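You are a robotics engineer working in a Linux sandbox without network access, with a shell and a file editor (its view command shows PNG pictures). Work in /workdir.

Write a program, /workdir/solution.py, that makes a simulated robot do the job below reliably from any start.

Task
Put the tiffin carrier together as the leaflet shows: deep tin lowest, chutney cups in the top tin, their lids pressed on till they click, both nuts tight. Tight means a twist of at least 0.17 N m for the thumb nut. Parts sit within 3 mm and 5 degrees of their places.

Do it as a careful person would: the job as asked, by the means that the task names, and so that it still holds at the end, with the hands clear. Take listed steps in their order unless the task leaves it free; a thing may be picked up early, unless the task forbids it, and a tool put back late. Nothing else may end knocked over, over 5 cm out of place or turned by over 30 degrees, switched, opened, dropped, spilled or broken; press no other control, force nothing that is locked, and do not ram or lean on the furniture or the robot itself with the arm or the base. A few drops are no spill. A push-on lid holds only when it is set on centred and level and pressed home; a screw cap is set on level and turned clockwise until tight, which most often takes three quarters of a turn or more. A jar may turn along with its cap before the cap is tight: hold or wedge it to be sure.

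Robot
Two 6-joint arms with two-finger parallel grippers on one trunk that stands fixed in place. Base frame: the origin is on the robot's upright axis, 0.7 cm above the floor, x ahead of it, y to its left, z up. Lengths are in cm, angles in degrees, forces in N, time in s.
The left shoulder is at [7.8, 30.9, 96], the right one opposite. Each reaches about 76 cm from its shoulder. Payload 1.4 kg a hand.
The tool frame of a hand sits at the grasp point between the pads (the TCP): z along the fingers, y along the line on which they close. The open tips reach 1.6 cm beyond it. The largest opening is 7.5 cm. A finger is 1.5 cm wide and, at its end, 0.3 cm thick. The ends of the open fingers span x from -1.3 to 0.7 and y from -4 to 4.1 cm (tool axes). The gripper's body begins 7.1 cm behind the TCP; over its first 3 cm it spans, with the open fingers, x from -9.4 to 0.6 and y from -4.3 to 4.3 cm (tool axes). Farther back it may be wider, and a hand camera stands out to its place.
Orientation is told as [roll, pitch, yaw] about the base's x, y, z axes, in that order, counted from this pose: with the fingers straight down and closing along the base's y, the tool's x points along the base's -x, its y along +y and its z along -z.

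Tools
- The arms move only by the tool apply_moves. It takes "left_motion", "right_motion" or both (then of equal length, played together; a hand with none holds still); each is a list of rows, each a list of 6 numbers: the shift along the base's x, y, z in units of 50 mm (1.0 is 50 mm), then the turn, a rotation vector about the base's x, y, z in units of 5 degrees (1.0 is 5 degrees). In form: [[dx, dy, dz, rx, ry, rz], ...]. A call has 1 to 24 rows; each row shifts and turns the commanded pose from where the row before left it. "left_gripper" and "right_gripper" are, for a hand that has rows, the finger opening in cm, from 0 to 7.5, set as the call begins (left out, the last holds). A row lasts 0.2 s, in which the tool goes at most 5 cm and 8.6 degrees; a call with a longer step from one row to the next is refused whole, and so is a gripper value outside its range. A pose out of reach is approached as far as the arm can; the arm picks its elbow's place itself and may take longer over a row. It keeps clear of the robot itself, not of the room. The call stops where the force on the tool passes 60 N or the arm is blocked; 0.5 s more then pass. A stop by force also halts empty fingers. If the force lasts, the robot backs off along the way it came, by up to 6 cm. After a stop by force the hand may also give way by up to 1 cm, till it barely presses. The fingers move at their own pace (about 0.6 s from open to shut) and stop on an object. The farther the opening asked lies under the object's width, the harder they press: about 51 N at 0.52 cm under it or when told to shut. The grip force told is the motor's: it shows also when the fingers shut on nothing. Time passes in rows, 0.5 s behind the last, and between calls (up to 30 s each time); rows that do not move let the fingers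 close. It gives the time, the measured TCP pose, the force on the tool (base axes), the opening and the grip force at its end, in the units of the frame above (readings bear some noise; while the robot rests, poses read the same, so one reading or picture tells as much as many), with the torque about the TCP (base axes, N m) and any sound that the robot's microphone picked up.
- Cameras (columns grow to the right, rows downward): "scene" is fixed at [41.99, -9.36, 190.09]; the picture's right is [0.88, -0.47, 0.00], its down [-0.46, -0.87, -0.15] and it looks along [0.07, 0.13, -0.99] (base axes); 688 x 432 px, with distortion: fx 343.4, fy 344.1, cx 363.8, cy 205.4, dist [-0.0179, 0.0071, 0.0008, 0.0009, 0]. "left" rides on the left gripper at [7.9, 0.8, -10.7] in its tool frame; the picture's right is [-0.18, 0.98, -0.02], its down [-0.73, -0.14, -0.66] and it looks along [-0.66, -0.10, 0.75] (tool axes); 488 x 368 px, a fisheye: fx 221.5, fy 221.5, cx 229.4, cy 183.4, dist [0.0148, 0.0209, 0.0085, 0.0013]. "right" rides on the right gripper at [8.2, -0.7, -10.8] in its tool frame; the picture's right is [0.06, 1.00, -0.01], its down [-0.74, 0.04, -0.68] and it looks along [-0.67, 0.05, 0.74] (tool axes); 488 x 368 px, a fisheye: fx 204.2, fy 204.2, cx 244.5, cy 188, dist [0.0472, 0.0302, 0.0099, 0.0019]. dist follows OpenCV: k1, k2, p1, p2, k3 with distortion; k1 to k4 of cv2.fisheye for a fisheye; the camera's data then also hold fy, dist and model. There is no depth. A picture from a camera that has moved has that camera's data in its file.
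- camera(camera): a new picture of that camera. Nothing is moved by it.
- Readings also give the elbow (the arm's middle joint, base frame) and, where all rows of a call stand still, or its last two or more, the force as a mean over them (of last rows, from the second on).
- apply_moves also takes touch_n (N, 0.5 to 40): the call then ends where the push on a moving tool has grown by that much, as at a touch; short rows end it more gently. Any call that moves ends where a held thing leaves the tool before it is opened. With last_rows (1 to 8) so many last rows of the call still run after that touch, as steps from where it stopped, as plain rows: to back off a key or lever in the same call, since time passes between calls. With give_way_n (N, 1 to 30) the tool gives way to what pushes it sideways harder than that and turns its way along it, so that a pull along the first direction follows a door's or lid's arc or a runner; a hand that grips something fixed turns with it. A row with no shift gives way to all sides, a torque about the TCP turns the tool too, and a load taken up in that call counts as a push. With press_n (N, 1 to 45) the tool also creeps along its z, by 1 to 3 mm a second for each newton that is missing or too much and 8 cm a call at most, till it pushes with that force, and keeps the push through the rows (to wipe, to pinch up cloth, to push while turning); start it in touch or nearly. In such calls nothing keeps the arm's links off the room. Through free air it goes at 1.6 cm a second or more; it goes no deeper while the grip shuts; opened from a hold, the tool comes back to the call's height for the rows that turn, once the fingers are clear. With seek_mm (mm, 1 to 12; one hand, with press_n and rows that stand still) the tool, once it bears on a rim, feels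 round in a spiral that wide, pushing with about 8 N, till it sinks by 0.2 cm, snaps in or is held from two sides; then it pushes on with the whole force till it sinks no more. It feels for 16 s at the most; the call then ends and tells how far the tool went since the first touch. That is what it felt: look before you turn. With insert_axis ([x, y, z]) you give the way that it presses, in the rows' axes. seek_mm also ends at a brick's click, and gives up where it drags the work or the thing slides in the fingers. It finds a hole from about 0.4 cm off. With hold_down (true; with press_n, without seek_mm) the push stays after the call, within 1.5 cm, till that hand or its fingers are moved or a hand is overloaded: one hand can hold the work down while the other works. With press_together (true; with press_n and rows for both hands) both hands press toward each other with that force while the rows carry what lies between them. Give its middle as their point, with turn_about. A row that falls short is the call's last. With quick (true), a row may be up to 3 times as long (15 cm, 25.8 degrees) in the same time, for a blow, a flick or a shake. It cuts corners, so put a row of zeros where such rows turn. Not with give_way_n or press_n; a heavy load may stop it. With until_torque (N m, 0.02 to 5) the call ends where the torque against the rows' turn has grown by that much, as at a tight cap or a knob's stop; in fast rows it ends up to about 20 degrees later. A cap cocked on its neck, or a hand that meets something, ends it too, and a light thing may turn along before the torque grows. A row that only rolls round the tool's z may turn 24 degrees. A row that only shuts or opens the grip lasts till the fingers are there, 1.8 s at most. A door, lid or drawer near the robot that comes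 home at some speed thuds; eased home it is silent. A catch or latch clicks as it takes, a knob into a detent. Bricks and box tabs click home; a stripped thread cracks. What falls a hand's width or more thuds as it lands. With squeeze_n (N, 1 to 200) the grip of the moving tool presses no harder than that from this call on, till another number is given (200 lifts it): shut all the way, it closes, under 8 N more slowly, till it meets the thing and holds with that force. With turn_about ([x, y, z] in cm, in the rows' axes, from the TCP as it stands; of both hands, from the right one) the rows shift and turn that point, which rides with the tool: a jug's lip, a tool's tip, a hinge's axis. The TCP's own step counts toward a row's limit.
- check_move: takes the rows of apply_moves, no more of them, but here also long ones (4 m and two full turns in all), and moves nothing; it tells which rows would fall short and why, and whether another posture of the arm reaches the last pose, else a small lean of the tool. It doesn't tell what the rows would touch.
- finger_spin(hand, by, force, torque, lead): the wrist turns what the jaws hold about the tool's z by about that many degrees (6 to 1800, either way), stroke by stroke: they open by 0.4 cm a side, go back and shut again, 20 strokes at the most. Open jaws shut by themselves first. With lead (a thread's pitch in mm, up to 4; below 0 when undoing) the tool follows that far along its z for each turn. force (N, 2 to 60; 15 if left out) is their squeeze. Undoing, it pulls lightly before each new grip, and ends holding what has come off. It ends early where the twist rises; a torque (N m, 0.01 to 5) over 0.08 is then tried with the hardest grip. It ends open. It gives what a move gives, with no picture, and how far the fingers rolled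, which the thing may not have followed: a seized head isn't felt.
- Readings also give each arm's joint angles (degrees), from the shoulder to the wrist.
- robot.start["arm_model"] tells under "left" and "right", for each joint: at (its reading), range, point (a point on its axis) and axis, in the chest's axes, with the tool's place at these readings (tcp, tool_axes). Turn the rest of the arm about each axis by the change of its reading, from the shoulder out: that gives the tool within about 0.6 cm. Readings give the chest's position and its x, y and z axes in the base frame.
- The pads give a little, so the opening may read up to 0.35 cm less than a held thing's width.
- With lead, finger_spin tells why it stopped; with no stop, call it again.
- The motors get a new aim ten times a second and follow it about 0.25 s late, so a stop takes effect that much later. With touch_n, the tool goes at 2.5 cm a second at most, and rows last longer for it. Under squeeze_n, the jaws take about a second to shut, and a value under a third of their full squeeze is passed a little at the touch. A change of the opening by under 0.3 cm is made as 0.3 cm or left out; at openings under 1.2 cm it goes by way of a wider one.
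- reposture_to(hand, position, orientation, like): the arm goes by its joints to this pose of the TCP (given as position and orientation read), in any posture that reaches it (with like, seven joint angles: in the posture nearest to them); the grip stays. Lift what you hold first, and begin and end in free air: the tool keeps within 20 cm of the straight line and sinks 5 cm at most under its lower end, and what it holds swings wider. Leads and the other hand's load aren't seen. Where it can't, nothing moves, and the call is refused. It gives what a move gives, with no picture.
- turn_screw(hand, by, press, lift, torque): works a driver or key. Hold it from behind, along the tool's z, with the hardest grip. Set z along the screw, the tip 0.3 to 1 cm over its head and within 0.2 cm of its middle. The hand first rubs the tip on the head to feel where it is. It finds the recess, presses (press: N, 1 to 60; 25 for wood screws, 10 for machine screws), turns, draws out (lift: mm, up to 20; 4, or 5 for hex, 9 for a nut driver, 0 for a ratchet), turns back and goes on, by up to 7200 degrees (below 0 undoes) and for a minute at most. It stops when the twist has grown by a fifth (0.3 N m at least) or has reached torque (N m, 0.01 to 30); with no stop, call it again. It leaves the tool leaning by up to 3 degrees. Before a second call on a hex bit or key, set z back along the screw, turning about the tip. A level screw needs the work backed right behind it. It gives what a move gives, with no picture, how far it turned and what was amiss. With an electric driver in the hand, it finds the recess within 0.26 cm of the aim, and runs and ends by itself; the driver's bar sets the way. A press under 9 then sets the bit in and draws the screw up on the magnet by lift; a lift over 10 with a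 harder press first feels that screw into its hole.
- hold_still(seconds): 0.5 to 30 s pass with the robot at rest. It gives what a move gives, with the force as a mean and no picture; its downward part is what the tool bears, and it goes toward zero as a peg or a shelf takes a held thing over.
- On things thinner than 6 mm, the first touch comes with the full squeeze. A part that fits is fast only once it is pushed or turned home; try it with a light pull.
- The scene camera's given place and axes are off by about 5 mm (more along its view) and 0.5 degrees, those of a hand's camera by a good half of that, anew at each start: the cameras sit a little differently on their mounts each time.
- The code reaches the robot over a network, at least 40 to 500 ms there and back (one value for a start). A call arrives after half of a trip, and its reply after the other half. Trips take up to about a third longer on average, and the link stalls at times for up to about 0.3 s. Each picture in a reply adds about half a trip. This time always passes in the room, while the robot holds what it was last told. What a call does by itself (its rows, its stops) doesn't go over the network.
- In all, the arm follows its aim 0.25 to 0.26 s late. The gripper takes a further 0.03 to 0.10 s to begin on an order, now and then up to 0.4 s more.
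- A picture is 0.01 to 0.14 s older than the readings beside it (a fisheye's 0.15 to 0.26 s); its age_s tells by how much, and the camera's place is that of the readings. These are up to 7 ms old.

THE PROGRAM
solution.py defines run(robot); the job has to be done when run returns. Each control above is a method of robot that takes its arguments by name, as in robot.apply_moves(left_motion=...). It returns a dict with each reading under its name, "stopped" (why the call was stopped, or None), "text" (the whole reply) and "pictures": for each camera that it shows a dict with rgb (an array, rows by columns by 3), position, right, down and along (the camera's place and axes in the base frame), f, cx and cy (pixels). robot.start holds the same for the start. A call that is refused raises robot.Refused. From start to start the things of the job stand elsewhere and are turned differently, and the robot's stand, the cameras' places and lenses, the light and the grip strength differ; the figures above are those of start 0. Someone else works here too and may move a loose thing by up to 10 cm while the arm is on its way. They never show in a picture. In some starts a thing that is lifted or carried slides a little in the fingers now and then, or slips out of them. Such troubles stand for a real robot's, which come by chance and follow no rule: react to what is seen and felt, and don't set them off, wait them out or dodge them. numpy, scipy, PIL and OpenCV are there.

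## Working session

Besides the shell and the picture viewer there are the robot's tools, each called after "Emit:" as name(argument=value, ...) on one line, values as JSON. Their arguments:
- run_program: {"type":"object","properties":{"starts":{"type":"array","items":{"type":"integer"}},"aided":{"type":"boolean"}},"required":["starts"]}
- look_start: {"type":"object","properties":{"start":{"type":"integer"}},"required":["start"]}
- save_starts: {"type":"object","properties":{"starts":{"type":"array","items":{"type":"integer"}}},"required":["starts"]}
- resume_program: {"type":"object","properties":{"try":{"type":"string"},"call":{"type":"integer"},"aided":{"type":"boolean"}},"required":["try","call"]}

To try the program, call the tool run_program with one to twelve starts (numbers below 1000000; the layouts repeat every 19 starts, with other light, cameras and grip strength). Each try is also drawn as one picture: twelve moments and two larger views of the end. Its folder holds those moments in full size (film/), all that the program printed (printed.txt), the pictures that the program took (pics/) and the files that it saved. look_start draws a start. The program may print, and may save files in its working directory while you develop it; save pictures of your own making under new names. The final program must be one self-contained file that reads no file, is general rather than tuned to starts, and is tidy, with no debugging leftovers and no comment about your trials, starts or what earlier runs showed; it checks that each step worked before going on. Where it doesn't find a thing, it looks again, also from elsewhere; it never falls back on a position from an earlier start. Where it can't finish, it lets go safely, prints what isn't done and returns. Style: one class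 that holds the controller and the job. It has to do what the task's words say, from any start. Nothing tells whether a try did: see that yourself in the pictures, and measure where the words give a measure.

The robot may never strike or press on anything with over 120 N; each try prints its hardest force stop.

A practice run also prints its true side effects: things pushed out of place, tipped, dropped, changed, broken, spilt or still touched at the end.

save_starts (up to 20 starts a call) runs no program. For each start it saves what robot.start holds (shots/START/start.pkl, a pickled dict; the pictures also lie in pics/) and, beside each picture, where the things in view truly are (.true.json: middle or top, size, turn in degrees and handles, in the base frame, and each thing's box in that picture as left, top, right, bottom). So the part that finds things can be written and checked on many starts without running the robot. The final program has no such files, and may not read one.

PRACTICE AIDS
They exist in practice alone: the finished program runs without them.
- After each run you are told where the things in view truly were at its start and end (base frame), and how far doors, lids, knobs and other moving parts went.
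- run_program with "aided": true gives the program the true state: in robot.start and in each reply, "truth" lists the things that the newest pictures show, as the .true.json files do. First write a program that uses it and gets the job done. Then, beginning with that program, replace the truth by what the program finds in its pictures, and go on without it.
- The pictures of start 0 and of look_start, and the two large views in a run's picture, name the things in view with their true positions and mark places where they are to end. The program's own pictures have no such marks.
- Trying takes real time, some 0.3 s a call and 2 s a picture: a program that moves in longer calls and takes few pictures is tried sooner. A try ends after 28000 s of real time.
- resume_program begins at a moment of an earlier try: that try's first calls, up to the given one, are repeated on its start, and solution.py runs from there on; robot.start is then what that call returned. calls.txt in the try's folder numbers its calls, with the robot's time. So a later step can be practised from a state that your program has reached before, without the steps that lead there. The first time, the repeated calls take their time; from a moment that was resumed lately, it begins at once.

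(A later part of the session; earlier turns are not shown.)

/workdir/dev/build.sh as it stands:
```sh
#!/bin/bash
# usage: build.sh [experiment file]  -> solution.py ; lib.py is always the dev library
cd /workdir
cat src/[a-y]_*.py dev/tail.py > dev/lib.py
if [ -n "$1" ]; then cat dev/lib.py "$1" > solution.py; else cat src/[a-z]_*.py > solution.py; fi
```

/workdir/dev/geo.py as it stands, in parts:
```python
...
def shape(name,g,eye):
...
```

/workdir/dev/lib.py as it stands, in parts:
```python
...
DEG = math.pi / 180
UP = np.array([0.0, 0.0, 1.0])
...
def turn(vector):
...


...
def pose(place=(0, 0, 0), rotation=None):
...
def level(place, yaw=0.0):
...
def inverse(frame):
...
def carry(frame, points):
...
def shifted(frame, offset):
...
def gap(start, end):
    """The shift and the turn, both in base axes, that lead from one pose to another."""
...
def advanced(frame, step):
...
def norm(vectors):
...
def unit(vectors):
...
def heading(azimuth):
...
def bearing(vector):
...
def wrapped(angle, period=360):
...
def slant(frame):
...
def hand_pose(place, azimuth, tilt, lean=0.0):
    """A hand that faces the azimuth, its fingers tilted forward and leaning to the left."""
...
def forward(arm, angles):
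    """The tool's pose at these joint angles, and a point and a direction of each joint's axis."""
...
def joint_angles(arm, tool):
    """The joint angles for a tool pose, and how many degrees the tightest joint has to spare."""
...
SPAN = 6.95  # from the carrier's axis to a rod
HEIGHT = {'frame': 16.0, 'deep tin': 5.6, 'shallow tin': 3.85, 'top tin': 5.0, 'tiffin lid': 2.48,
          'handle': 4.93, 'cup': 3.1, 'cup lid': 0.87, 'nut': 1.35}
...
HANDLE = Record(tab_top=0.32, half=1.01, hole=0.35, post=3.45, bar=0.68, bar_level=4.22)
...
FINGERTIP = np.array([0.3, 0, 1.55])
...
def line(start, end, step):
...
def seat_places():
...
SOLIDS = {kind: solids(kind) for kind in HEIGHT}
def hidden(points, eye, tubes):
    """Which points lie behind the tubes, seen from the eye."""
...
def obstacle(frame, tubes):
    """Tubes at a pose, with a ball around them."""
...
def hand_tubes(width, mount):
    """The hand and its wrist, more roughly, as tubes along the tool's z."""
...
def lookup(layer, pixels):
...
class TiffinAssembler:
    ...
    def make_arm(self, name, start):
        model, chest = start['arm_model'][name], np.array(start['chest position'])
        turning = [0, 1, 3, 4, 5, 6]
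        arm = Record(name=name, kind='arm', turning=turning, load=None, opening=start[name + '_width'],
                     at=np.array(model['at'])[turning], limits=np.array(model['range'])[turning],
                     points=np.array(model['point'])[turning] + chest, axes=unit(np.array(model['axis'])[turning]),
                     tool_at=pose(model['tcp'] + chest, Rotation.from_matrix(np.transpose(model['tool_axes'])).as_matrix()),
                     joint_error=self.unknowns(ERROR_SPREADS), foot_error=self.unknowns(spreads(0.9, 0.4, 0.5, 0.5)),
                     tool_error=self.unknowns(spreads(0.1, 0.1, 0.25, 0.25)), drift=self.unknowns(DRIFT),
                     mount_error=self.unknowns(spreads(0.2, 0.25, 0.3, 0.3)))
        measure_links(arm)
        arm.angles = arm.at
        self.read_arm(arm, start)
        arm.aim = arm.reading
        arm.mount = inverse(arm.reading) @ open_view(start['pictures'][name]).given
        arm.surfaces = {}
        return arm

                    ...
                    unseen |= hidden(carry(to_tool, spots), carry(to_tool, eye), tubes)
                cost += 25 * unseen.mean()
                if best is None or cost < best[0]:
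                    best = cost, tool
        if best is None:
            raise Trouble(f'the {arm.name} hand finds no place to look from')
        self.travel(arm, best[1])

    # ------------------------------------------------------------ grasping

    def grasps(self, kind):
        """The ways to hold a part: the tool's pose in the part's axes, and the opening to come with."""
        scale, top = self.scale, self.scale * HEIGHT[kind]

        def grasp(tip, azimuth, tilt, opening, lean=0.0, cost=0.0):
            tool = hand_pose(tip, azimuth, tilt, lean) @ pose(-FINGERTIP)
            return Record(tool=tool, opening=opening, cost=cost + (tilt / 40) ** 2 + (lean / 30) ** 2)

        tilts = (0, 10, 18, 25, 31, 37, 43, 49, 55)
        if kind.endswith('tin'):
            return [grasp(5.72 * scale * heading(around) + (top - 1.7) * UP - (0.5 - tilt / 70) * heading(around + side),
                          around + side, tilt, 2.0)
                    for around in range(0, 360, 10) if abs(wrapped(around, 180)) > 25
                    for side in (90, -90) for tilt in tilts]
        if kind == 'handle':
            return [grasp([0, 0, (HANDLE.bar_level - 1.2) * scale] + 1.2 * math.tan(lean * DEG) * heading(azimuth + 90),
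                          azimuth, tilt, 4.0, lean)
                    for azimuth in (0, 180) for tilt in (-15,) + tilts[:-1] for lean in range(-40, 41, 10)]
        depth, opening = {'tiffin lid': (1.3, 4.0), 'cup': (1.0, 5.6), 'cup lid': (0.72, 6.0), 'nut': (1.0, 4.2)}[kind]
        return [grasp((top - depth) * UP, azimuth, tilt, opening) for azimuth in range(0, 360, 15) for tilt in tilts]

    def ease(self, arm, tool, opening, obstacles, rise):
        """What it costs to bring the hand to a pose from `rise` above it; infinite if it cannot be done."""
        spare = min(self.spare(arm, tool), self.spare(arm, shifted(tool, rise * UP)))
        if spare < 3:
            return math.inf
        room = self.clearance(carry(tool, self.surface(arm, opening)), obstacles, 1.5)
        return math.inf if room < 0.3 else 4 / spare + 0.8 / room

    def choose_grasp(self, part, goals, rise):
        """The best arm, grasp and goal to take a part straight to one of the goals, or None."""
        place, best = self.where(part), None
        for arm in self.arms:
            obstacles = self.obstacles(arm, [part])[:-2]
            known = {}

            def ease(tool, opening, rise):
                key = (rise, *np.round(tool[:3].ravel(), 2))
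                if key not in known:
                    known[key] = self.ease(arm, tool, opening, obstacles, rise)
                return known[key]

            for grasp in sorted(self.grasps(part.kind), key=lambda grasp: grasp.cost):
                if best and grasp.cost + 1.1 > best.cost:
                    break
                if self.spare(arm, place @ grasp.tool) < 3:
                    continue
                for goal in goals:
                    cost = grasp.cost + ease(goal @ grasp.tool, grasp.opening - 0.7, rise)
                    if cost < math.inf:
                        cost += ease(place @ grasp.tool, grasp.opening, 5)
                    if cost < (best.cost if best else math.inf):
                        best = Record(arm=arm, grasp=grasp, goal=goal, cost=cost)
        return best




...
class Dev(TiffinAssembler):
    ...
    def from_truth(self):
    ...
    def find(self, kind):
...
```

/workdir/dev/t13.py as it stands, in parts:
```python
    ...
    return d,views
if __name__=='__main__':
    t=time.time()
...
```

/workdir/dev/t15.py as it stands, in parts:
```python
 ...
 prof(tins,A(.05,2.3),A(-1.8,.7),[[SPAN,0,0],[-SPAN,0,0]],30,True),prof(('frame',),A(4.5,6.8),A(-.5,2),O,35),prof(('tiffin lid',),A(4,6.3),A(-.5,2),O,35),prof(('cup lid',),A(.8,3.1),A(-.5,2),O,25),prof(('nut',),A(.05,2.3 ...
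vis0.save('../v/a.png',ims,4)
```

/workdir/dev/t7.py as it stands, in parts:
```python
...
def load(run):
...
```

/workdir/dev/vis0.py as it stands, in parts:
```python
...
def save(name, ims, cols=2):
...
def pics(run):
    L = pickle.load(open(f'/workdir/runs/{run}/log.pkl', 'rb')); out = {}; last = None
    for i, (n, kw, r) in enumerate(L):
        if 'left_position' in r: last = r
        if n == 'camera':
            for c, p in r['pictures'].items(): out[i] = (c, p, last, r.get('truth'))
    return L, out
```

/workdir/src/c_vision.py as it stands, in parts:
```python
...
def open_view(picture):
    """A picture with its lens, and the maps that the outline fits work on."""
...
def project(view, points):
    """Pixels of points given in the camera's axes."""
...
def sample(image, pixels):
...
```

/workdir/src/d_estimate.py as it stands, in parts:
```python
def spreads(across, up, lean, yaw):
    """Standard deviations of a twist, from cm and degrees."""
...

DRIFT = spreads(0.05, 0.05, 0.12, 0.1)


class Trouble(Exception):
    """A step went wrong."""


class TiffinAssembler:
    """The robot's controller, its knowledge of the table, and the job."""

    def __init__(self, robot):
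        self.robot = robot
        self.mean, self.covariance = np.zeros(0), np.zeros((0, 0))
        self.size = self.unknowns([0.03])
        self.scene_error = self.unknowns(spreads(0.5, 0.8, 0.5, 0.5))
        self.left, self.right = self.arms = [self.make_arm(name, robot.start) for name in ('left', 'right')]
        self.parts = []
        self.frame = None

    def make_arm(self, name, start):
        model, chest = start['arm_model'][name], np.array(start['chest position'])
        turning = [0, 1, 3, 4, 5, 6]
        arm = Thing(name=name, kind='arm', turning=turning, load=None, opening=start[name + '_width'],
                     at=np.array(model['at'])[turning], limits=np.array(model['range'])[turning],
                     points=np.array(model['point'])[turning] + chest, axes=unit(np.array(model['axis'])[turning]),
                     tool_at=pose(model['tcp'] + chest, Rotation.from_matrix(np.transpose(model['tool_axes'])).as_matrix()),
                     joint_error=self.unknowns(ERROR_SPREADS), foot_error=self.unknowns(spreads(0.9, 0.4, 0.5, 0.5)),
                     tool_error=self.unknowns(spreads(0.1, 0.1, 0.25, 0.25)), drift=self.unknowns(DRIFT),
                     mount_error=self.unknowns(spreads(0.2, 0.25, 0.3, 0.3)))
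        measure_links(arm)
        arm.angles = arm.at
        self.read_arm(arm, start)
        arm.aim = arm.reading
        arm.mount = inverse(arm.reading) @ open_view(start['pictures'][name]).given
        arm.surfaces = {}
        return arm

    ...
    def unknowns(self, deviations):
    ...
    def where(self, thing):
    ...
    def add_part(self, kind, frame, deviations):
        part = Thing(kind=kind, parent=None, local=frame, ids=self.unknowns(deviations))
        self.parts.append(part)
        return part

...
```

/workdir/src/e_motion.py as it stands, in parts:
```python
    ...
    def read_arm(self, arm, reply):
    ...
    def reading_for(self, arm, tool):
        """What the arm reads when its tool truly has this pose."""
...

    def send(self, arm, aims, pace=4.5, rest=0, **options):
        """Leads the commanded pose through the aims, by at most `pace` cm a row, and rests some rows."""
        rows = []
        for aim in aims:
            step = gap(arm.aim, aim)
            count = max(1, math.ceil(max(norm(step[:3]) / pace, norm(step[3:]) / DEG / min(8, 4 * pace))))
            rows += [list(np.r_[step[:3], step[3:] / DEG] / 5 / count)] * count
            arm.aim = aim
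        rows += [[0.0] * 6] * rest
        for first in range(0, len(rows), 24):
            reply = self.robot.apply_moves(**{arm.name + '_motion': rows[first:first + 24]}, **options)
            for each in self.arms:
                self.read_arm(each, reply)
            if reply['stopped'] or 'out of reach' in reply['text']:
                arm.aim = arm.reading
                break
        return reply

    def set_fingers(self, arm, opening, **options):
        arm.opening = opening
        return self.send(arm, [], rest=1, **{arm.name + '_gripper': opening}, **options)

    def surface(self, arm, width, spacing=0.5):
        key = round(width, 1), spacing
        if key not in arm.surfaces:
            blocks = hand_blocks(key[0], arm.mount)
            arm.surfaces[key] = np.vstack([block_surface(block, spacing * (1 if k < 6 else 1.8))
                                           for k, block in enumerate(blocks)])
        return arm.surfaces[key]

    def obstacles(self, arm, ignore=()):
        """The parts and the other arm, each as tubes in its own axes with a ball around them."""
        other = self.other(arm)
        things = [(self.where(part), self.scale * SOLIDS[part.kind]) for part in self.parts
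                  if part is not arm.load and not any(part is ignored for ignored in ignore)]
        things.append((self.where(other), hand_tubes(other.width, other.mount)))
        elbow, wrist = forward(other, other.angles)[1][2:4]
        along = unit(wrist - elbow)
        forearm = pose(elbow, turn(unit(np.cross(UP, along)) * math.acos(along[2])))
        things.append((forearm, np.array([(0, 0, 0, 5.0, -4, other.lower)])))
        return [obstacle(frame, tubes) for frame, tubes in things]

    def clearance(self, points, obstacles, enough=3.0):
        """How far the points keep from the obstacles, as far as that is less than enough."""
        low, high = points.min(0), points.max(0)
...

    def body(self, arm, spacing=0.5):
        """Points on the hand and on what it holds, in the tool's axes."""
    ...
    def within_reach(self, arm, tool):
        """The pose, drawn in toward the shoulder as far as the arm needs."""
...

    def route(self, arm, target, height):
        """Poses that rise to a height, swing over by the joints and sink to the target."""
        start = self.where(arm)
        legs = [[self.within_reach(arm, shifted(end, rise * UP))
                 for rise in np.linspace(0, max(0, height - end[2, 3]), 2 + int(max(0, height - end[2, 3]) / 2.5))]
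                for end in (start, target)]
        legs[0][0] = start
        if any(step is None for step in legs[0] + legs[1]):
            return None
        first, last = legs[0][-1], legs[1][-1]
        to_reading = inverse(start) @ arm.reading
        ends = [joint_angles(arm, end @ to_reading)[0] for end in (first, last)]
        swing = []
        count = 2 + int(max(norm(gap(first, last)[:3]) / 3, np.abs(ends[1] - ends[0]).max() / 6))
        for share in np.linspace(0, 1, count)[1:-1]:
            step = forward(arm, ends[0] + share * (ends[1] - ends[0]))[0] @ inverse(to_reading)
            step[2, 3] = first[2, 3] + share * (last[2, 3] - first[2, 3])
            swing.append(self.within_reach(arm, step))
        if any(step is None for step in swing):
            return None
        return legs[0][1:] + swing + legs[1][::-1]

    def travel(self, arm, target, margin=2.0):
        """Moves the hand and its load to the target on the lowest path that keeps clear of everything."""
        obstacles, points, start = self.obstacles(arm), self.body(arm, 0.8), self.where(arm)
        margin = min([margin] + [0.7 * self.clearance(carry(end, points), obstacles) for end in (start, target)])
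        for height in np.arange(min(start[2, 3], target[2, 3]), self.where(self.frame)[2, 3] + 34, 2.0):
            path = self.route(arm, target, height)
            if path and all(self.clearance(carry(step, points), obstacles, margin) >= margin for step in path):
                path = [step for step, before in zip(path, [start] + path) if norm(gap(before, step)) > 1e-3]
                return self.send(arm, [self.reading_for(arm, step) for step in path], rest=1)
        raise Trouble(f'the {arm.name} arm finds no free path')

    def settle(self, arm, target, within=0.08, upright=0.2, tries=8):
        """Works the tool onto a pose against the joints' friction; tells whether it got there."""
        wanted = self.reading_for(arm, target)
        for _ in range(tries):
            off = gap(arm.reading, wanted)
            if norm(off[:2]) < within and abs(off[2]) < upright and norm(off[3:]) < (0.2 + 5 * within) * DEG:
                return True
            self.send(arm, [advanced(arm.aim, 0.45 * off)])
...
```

```bash
cd /workdir; python3 - <<'E'
def sub(path, old, new, count=1):
    s=open(path).read()
    assert s.count(old)>=1, (path, old)
    open(path,'w').write(s.replace(old,new) if count==0 else s.replace(old,new,count))
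D='src/d_estimate.py'
sub(D,"Thing(name=name","Record(name=name")
sub(D,"part = Thing(kind=kind, parent=None, local=frame, ids=self.unknowns(deviations))","part = Record(key=len(self.mean), kind=kind, parent=None, local=frame, ids=self.unknowns(deviations))")
sub(D,"""        self.frame = None
""","""        self.frame = None
        self.table = WORK_LEVEL
        self.wood = np.zeros(GRID.shape[:2])
""")
sub(D,"""DRIFT = spreads(0.05, 0.05, 0.12, 0.1)
""","""DRIFT = spreads(0.05, 0.05, 0.12, 0.1)
# How far a part may have moved since it was last seen, from little to much.
SLID = [spreads(0.03, 0, 0, 0.2), spreads(0.3, 0, 0, 2.5), spreads(1.2, 0, 0, 8)]
STIRRED = [spreads(0.03, 0.03, 0.3, 0.2), spreads(0.2, 0.2, 2, 2), spreads(0.6, 0.6, 7, 6)]

WORK_LEVEL = 74.0  # where the search for the table top begins
BOARD = 0.8  # thickness of the boards on the table
CELL = 0.5
GRID = np.stack(np.meshgrid(np.arange(22, 90, CELL), np.arange(-66, 62, CELL), 0, indexing='ij'), -1)[:, :, 0]
""")
M='src/e_motion.py'
s=open(M).read()
i=s.index("    def send(self"); j=s.index("    def surface(self")
s=s[:i]+'''    def send(self, arm, aims, pace=4.5, rest=0, **options):
        """Leads the commanded pose through the aims, by at most `pace` cm a row, and rests some rows."""
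        rows = []
        for aim in aims:
            step = gap(arm.aim, aim)
            count = max(1, math.ceil(max(norm(step[:3]) / pace, norm(step[3:]) / DEG / min(8, 4 * pace))))
            rows += [list(np.r_[step[:3], step[3:] / DEG] / 5 / count)] * count
            arm.aim = aim
        rows += [[0.0] * 6] * rest
        for first in range(0, len(rows), 24):
            reply = self.robot.apply_moves(**{arm.name + '_motion': rows[first:first + 24]}, **options)
            for each in self.arms:
                self.read_arm(each, reply)
            if reply['stopped'] or 'out of reach' in reply['text']:
                arm.aim = arm.reading
                raise Trouble(f'the {arm.name} arm was stopped: {reply["stopped"] or "out of reach"}')
        return reply

    def set_fingers(self, arm, opening, squeeze=200):
        arm.opening = opening
        self.send(arm, [], rest=1, squeeze_n=squeeze, **{arm.name + '_gripper': opening})

'''+s[j:]
i=s.index("    def obstacles(self"); j=s.index("    def clearance(self")
s=s[:i]+'''    def obstacles(self, ignore=()):
        return [obstacle(self.where(part), self.scale * SOLIDS[part.kind]) for part in self.parts if part not in ignore]

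    def surroundings(self, arm):
        """All that a moving arm has to keep clear of: the parts, the table and the other arm."""
        other = self.other(arm)
        elbow, wrist = forward(other, other.angles)[1][2:4]
        along = unit(wrist - elbow)
        forearm = pose(elbow, turn(unit(np.cross(UP, along)) * math.acos(along[2])))
        return self.obstacles([arm.load]) + [
            obstacle(np.eye(4), np.array([(0, 0, 0, 200, self.table - 9, self.table + BOARD)])),
            obstacle(self.where(other), hand_tubes(other.width, other.mount)),
            obstacle(forearm, np.array([(0, 0, 0, 5.0, -4, other.lower)]))]

    def ground(self, points):
        """The height of the table or of a board under each point."""
        cells = (points[..., :2] - GRID[0, 0, :2]) / CELL
        return self.table + BOARD * (lookup(self.wood, cells[..., ::-1]) > 0)

'''+s[j:]
i=s.index("    def route(self")
s=s[:i]+'''    def route(self, arm, target, height):
        """Poses that rise to a height, poses that swing over by the joints, and poses that sink to the target."""
        start = self.where(arm)
        rise, sink = ([end] + [self.within_reach(arm, shifted(end, (z - end[2, 3]) * UP))
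                               for z in np.arange(height, end[2, 3] + 0.1, -1.5)[::-1]] for end in (start, target))
        if any(step is None for step in rise + sink):
            return None
        first, last = rise[-1], sink[-1]
        to_reading = inverse(start) @ arm.reading
        ends = [joint_angles(arm, end @ to_reading)[0] for end in (first, last)]
        swing = []
        count = 2 + int(max(norm(gap(first, last)[:3]) / 1.5, np.abs(ends[1] - ends[0]).max() / 3))
        for share in np.linspace(0, 1, count)[1:-1]:
            step = forward(arm, ends[0] + share * (ends[1] - ends[0]))[0] @ inverse(to_reading)
            step[2, 3] = first[2, 3] + share * (last[2, 3] - first[2, 3])
            swing.append(self.within_reach(arm, step))
        return None if any(step is None for step in swing) else (rise, [first] + swing + [last], sink[::-1])

    def travel(self, arm, target, margin=2.5):
        """Moves the hand and its load to the target on the lowest path that keeps clear of everything."""
        obstacles, points, start = self.surroundings(arm), self.body(arm, 0.8), self.where(arm)
        if norm(gap(start, target) * [1, 1, 1, 20, 20, 20]) < 1.5:
            return

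        def clear(steps, needed):
            return all(self.clearance(carry(step, points), obstacles, needed) >= needed for step in steps)

        least = 0.6 * min(self.clearance(carry(end, points), obstacles) for end in (start, target))
        for height in np.arange(min(start[2, 3], target[2, 3]), self.table + 36, 1.5):
            legs = self.route(arm, target, height)
            if legs and clear(legs[1], margin) and clear(legs[0] + legs[2], least):
                path = [step for leg in legs if len(leg) > 1 for step in leg[2:-1:2] + 2 * leg[-1:]]
                self.send(arm, [self.reading_for(arm, step) for step in path])
                return
        raise Trouble(f'the {arm.name} arm finds no free path')

    def glide(self, arm, target, pace=1.0, rest=0):
        """Moves straight to a pose nearby, keeping the command's present lead on the tool."""
        self.send(arm, [advanced(arm.aim, gap(self.where(arm), target))], pace, rest)

    def relax(self, arm):
        """Takes the strain off the arm."""
        self.send(arm, [arm.reading])

    def lower(self, arm, touch, depth, spots, within):
        """Steps down to the pose where a touch may come and on by `depth`, or until the hand bears on something.
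        It passes that pose only with the spots, given in the tool's axes, in line. Returns the depth reached."""
        free_lag, waits = -math.inf, 0
        for _ in range(90):
            tool = self.where(arm)
            height, lag = tool[2, 3] - touch[2, 3], arm.reading[2, 3] - arm.aim[2, 3]
            if height > 0.3 or free_lag == -math.inf:
                free_lag = max(free_lag, lag)
            if height < 0.05 - depth or lag > free_lag + 0.8:
                break
            step = 0.45 * gap(tool, touch) * (lag < free_lag + 0.35)
            miss = norm((carry(tool, spots) - carry(touch, spots))[:, :2]).max()
            wait = step.any() and -0.1 < height and miss > within * (1 + waits / 8) + 0.25 * max(0, height - 0.5)
            waits += wait
            step[2] = 0 if wait else -np.clip(0.35 * height, 0.2, 0.9)
            self.send(arm, [advanced(arm.aim, step)])
        return -height

    def park(self, arm):
        self.travel(arm, hand_pose([22, -50 * arm.mirror, 100], -40 * arm.mirror, 0))

    def watch(self, arm, spots, avoid=()):
        """Brings a free hand's camera close to the spots, clear of the other hand at the poses to avoid."""
        other, middle = self.other(arm), np.mean(spots, 0)
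        screens = [obstacle(tool, hand_tubes(3, other.mount)) for tool in avoid]
        obstacles = self.surroundings(arm) + screens
        self.set_fingers(arm, 7.5)
        points, own = self.body(arm, 1.2), hand_tubes(arm.width, arm.mount)[:-2]
        radial, options = bearing(middle - arm.foot), []
        for around, aside, tilt, dip, distance in itertools.product(
                (-45, -20, 0, 20, 45), (-35, 0, 35), (0, 15, 30, 45), (25, 40, 55), (16, 19, 22, 26, 30, 35)):
            tool = hand_pose([0, 0, 0], radial + around + aside, tilt)
            eye = middle + distance * (math.sin(dip * DEG) * UP - math.cos(dip * DEG) * heading(radial + around))
            tool = shifted(tool, eye - carry(tool, arm.mount[:3, 3]))
            sights = unit(carry(inverse(tool @ arm.mount), spots))
            if sights[:, 2].min() > 0.5 and sights[:, 1].min() > -0.6:
                options.append((distance + 0.05 * abs(around) + 0.03 * abs(aside) + 0.1 * abs(dip - 40), eye, tool))
        best = None
        for cost, eye, tool in sorted(options, key=lambda option: option[0]):
            if best and cost > best[0]:
                break
            if self.spare(arm, tool) > 5 and self.clearance(carry(tool, points), obstacles) >= 3:
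                unseen = hidden(carry(inverse(tool), spots), arm.mount[:3, 3], own)
                for to_tool, tubes, _, _ in screens:
                    unseen |= hidden(carry(to_tool, spots), carry(to_tool, eye), tubes)
                cost += 25 * unseen.mean()
                if best is None or cost < best[0]:
                    best = cost, tool
        if best is None:
            raise Trouble(f'the {arm.name} hand finds no place to look from')
        self.travel(arm, best[1])

'''
open(M,'w').write(s)

G='src/f_grasp.py'
open(G,'w').write('''    # ------------------------------------------------------------ grasping

    def grasps(self, kind):
        """The ways to hold a part: the tool's pose in the part's axes, and the opening to come with."""
        scale, top = self.scale, self.scale * HEIGHT[kind]

        def grasp(tip, azimuth, tilt, opening, lean=0.0):
            tool = hand_pose(tip, azimuth, tilt, lean) @ pose(-FINGERTIP)
            return Record(tool=tool, opening=opening, cost=(tilt / 40) ** 2 + (lean / 30) ** 2)

        tilts = (0, 10, 18, 25, 31, 37, 43, 49, 55)
        if kind.endswith('tin'):
            return [grasp(5.72 * scale * heading(around) + (top - 1.7) * UP - (0.5 - tilt / 70) * heading(around + side),
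                          around + side, tilt, 2.0)
                    for around in range(0, 360, 10) if abs(wrapped(around, 180)) > 25
                    for side in (90, -90) for tilt in tilts]
        if kind == 'handle':
            return [grasp([0, 0, (HANDLE.bar_level - 1.2) * scale] + 1.2 * math.tan(lean * DEG) * heading(azimuth + 90),
                          azimuth, tilt, 4.0, lean)
                    for azimuth in (0, 180) for tilt in (-15,) + tilts[:-1] for lean in range(-40, 41, 10)]
        depth, opening = {'tiffin lid': (1.3, 4.0), 'cup': (0.9, 5.4), 'cup lid': (0.68, 5.8), 'nut': (0.9, 4.0)}[kind]
        return [grasp((top - depth + tilt / 300) * UP, azimuth, tilt, opening)
                for azimuth in range(0, 360, 15) for tilt in tilts]

    def ease(self, arm, tool, opening, obstacles, rise):
        """What it costs to bring the hand to a pose from `rise` above it; infinite if it cannot be done."""
        spare = min(self.spare(arm, tool), self.spare(arm, shifted(tool, rise * UP)))
        if spare < 3:
            return math.inf
        points = carry(tool, self.surface(arm, opening))
        room = self.clearance(points, obstacles, 1.5)
        low = points[points[:, 2] < self.table + BOARD]
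        scrape = np.max(self.ground(low) - low[:, 2], initial=0)
        return math.inf if room < 0.25 else 4 / spare + 0.8 / room + 5 * max(0.0, scrape - 0.2)

    def choose_grasp(self, part, place, goals, rise):
        """The best arm, grasp and goal to take a part from a place straight to one of the goals, or None."""
        obstacles, best = self.obstacles([part]), None
        for arm in self.arms:
            known = {}

            def ease(tool, opening, rise):
                key = (rise, *np.round(tool[:3].ravel(), 2))
                if key not in known:
                    known[key] = self.ease(arm, tool, opening, obstacles, rise)
                return known[key]

            for grasp in sorted(self.grasps(part.kind), key=lambda grasp: grasp.cost):
                if best and grasp.cost + 1.1 > best.cost:
                    break
                cost = grasp.cost + ease(place @ grasp.tool, grasp.opening, 5)
                for goal in goals if cost < math.inf else ():
                    total = cost + ease(goal @ grasp.tool, grasp.opening - 0.5, rise)
                    if total < (best.cost if best else math.inf):
                        best = Record(arm=arm, grasp=grasp, goal=goal, cost=total)
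        return best

''')
E
cat > dev/t17.py <<'E'
from lib import *
import glob,json,sys
class Fake:
    def __init__(s,k):
        s.start=pickle.load(open(f'/workdir/shots/{k}/start.pkl','rb')); s.truth=json.load(open(glob.glob(f'/workdir/shots/{k}/pics/*scene*.true.json')[0]))['things']; s.log=[0]
if __name__=='__main__':
  for k in range(19):
    d=Dev(Fake(k)); d.from_truth(); out=[]; t=time.time(); F=d.where(d.frame); d.table=F[2,3]
    for kind,z in (('deep tin',.95),('shallow tin',6.2),('top tin',9.7)):
        part=d.find(kind)[0]; part.local=F@level([0,0,z])
    for kind,z in (('cup',10.4),('cup lid',12.9)):
        for seat,part in zip(seat_places(),d.find(kind)):
            p=d.choose_grasp(part,d.where(part),[F@level(seat+z*UP,y) for y in range(0,360,15)],17.5-z)
            out.append(p and '%s%.1f/%d'%(p.arm.name[0],p.cost,180-slant(p.grasp.tool)))
            part.local=F@level(seat+z*UP)
    for kind,z in (('tiffin lid',14.4),('handle',15.2)):
        if not d.find(kind): continue
        part=d.find(kind)[0]
        p=d.choose_grasp(part,d.where(part),[F@level([0,0,z],y) for y in (0,180)],17.5-z)
        out.append(p and '%s%.1f/%d'%(p.arm.name[0],p.cost,180-slant(p.grasp.tool)))
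        part.local=F@level([0,0,z])
    for x,part in zip((SPAN,-SPAN),d.find('nut')):
        p=d.choose_grasp(part,d.where(part),[F@level([x,0,15.9],y) for y in range(0,360,15)],3)
        out.append(p and '%s%.1f/%d'%(p.arm.name[0],p.cost,180-slant(p.grasp.tool)))
    print(k,F[:2,3].round(),*out,round(time.time()-t,1))
E
dev/build.sh dev/x6.py; cd dev; python3 t17.py
```

```text
0 [60. -3.] None r3.5/49 None l4.8/54 r3.4/49 None l2.9/49 r4.8/38 r2.3/37 r6.2/54 6.3
1 [ 59. -11.] r4.5/49 r3.0/43 None None r3.0/43 r3.7/25 None r2.4/19 r2.4/37 r3.0/43 6.2
2 [48. -4.] l3.4/54 r2.4/30 r2.9/18 l3.7/49 r2.4/30 r2.6/18 l1.9/30 r1.8/20 r1.7/18 l2.4/37 6.4
3 [52.  4.] r4.5/49 r3.5/49 None l2.6/30 r3.1/43 None l1.9/25 r3.9/31 r2.4/37 l2.2/30 6.4
4 [49. -5.] l3.0/49 r2.4/31 r3.1/18 r2.8/18 r2.4/30 r2.7/18 l2.4/37 r2.0/20 r1.9/25 r2.6/30 6.9
5 [51. -5.] l3.3/49 r2.5/37 r2.7/18 l2.9/37 r2.5/30 r2.5/18 l2.2/37 r1.9/10 r1.9/25 r2.6/31 6.5
6 [57.  8.] l2.7/43 r4.6/54 None l2.9/37 r4.3/54 l3.5/25 l2.7/43 r4.2/51 r2.6/43 l3.0/43 6.7
7 [ 55. -12.] l5.3/54 r2.5/37 None None r2.5/30 None l2.9/49 r2.1/26 r1.7/18 r3.0/43 6.7
8 [55. -2.] l3.4/49 r2.7/37 None l4.7/54 r2.7/37 None l2.6/43 r2.5/32 r1.8/25 r3.4/49 7.8
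9 [63. -2.] l4.2/54 None None l7.0/54 None None l3.5/54 None r3.2/43 l3.6/54 6.3
10 [56. -0.] None r2.9/43 None l3.7/49 r3.0/43 None l2.2/37 r3.1/36 r2.0/30 r4.6/54 6.5
11 [55. -2.] l3.5/49 r2.8/43 None l4.1/49 r2.8/37 None l2.3/37 r2.6/38 r1.8/25 r3.4/49 6.9
12 [60.  4.] l3.0/49 None None l3.3/49 None None l2.6/43 None r3.0/43 r4.7/54 6.3
13 [51.  2.] l2.9/43 r2.6/37 None l3.2/43 r2.7/37 r3.7/25 l2.2/37 r2.3/32 r2.6/37 l1.9/25 7.2
14 [53. -4.] l2.7/43 r2.9/43 None l2.9/43 r2.8/37 r2.7/18 l2.2/37 r2.3/22 r2.3/30 r2.7/30 6.7
15 [51. -9.] l3.0/49 r2.6/37 r2.7/18 r3.6/43 r2.4/30 r2.2/10 l2.9/49 r1.8/14 r1.9/25 r2.5/30 6.1
16 [52. 16.] l2.7/43 None l2.2/10 l3.3/49 l2.9/30 l2.0/10 l2.2/37 l4.8/41 r2.7/43 None 6.3
17 [60.  0.] l3.3/54 None None l3.5/49 None None l2.5/43 r4.6/33 r3.0/43 l3.1/49 6.9
18 [52.  8.] l2.5/37 r3.5/49 None l2.6/31 r3.1/43 l2.6/18 l1.9/30 r3.0/43 r2.2/30 r5.5/49 6.2
```

```bash
cd /workdir/dev; cat > t18.py <<'E'
from t17 import *
import vis0
ims=[]
for k in (0,1,3,6,7,8,9,10,12,16,17,18):
    d=Dev(Fake(k)); d.from_truth(); v=open_view(d.robot.start['pictures']['scene']); F=d.where(d.frame)
    xs,ys=np.meshgrid(np.arange(88,25,-.25),np.arange(55,-58,-.25),indexing='ij')
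    P=np.stack([xs,ys,0*xs+F[2,3]+.4],-1)
    im=sample(v.rgb,project(v,carry(inverse(v.given),P)))
    for y in (30.9,-30.9):
        for r in (45,50): cv2.circle(im,(int((55-y)*4),int((88-7.8)*4)),r*4,(255,0,255),1)
    cv2.putText(im,str(k),(5,20),0,.7,(255,0,0),2)
    ims.append(im)
vis0.save('../v/a.png',ims,3)
E
python3 t18.py
```

```text
(no output)
```

View /workdir/v/a.png

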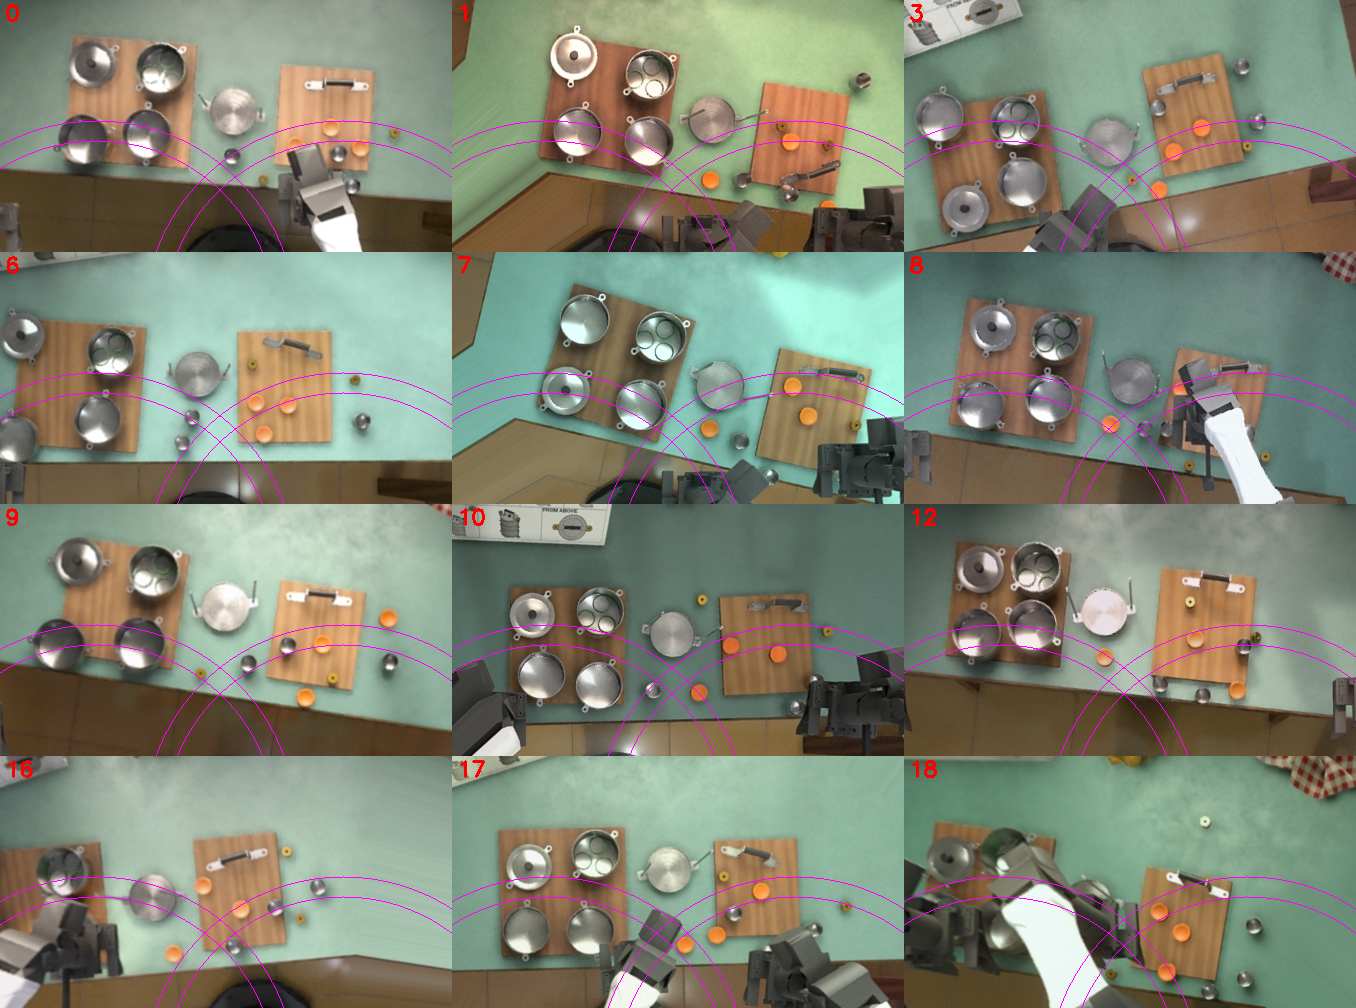

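```bash
cd /workdir/dev; cat > /tmp/q.py <<'E'
import pickle,numpy as np,cv2,glob,json,sys
sys.path.insert(0,'/workdir/dev'); import vis0
out=[]
for k in range(38):
    s=pickle.load(open(f'/workdir/shots/{k}/start.pkl','rb'))
    for c in ('right','left'):
        T=json.load(open(f'/workdir/shots/{k}/pics/000_{c}.true.json'))['things']
        for t in T:
            if t['name']=='cup lid':
                b=[v for kk,v in t.items() if 'box' in kk][0]
                if b[2]-b[0]>26 and b[0]>5 and b[1]>5:
                    cx,cy=(b[0]+b[2])//2,(b[1]+b[3])//2
                    im=s['pictures'][c]['rgb'][max(0,cy-24):cy+24,max(0,cx-24):cx+24]
                    im=cv2.resize(im,(192,192),interpolation=cv2.INTER_CUBIC); cv2.putText(im,str(k),(2,14),0,.5,(255,0,0),1); out.append((b[2]-b[0],im))
out.sort(key=lambda o:-o[0]); print(len(out))
vis0.save('/workdir/v/a.png',[o[1] for o in out[:32]],8)
E
python3 /tmp/q.py
```

```text
Traceback (most recent call last):
  File "/tmp/q.py", line 10, in <module>
    b=[v for kk,v in t.items() if 'box' in kk][0]
      ~~~~~~~~~~~~~~~~~~~~~~~~~~~~~~~~~~~~~~~~^^^
IndexError: list index out of range
```

View /workdir/v/a.png

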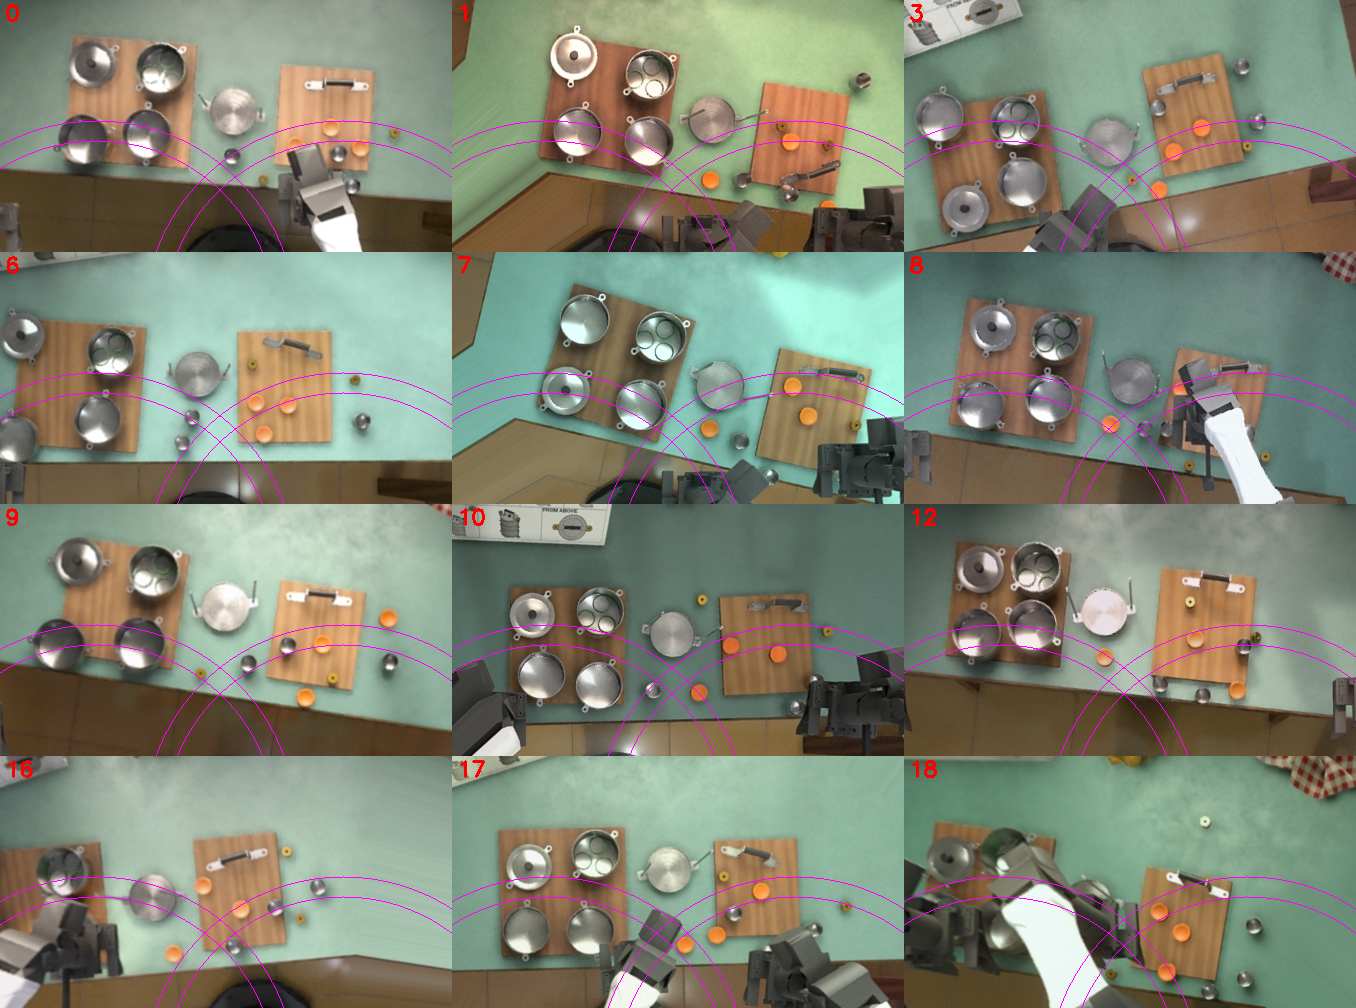

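```bash
cd /workdir/dev; python3 -c "
import json;print([t for t in json.load(open('/workdir/shots/0/pics/000_right.true.json'))['things'] if t['name']=='cup lid'][0])"; sed -i "s/b=\[v for kk,v in t.items() if 'box' in kk\]\[0\]/b=[int(x) for x in [v for kk,v in t.items() if isinstance(v,list) and len(v)==4][0]]/" /tmp/q.py; python3 /tmp/q.py
```

```text
{'name': 'cup lid', 'centre': [50.8, -18.9, 74.6], 'size': [4.4, 4.4, 0.9], 'yaw': 63.0, 'tilt': 0, 'foot_top_z': [74.1, 75.0], 'box': [230, 166, 252, 185]}Traceback (most recent call last):
  File "/tmp/q.py", line 10, in <module>
    b=[int(x) for x in [v for kk,v in t.items() if isinstance(v,list) and len(v)==4][0]]
                       ~~~~~~~~~~~~~~~~~~~~~~~~~~~~~~~~~~~~~~~~~~~~~~~~~~~~~~~~~~~~~^^^
IndexError: list index out of range
```

View /workdir/v/a.png

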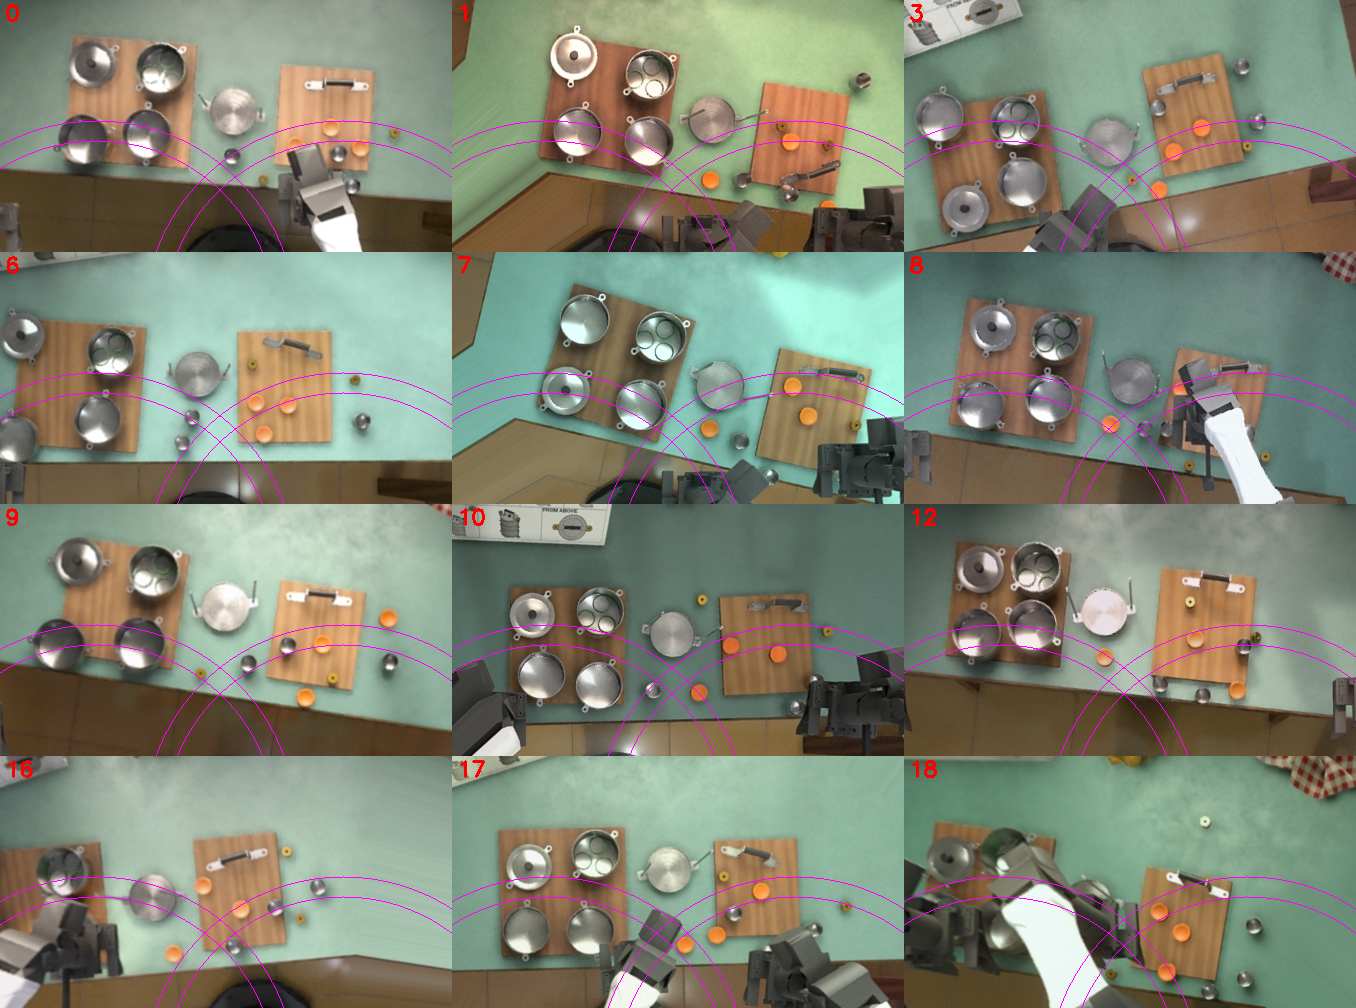

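```bash
cd /workdir/dev; sed -i "s/if t\['name'\]=='cup lid':/if t['name']=='cup lid' and t.get('box'):/" /tmp/q.py; python3 /tmp/q.py
```

```text
19
```

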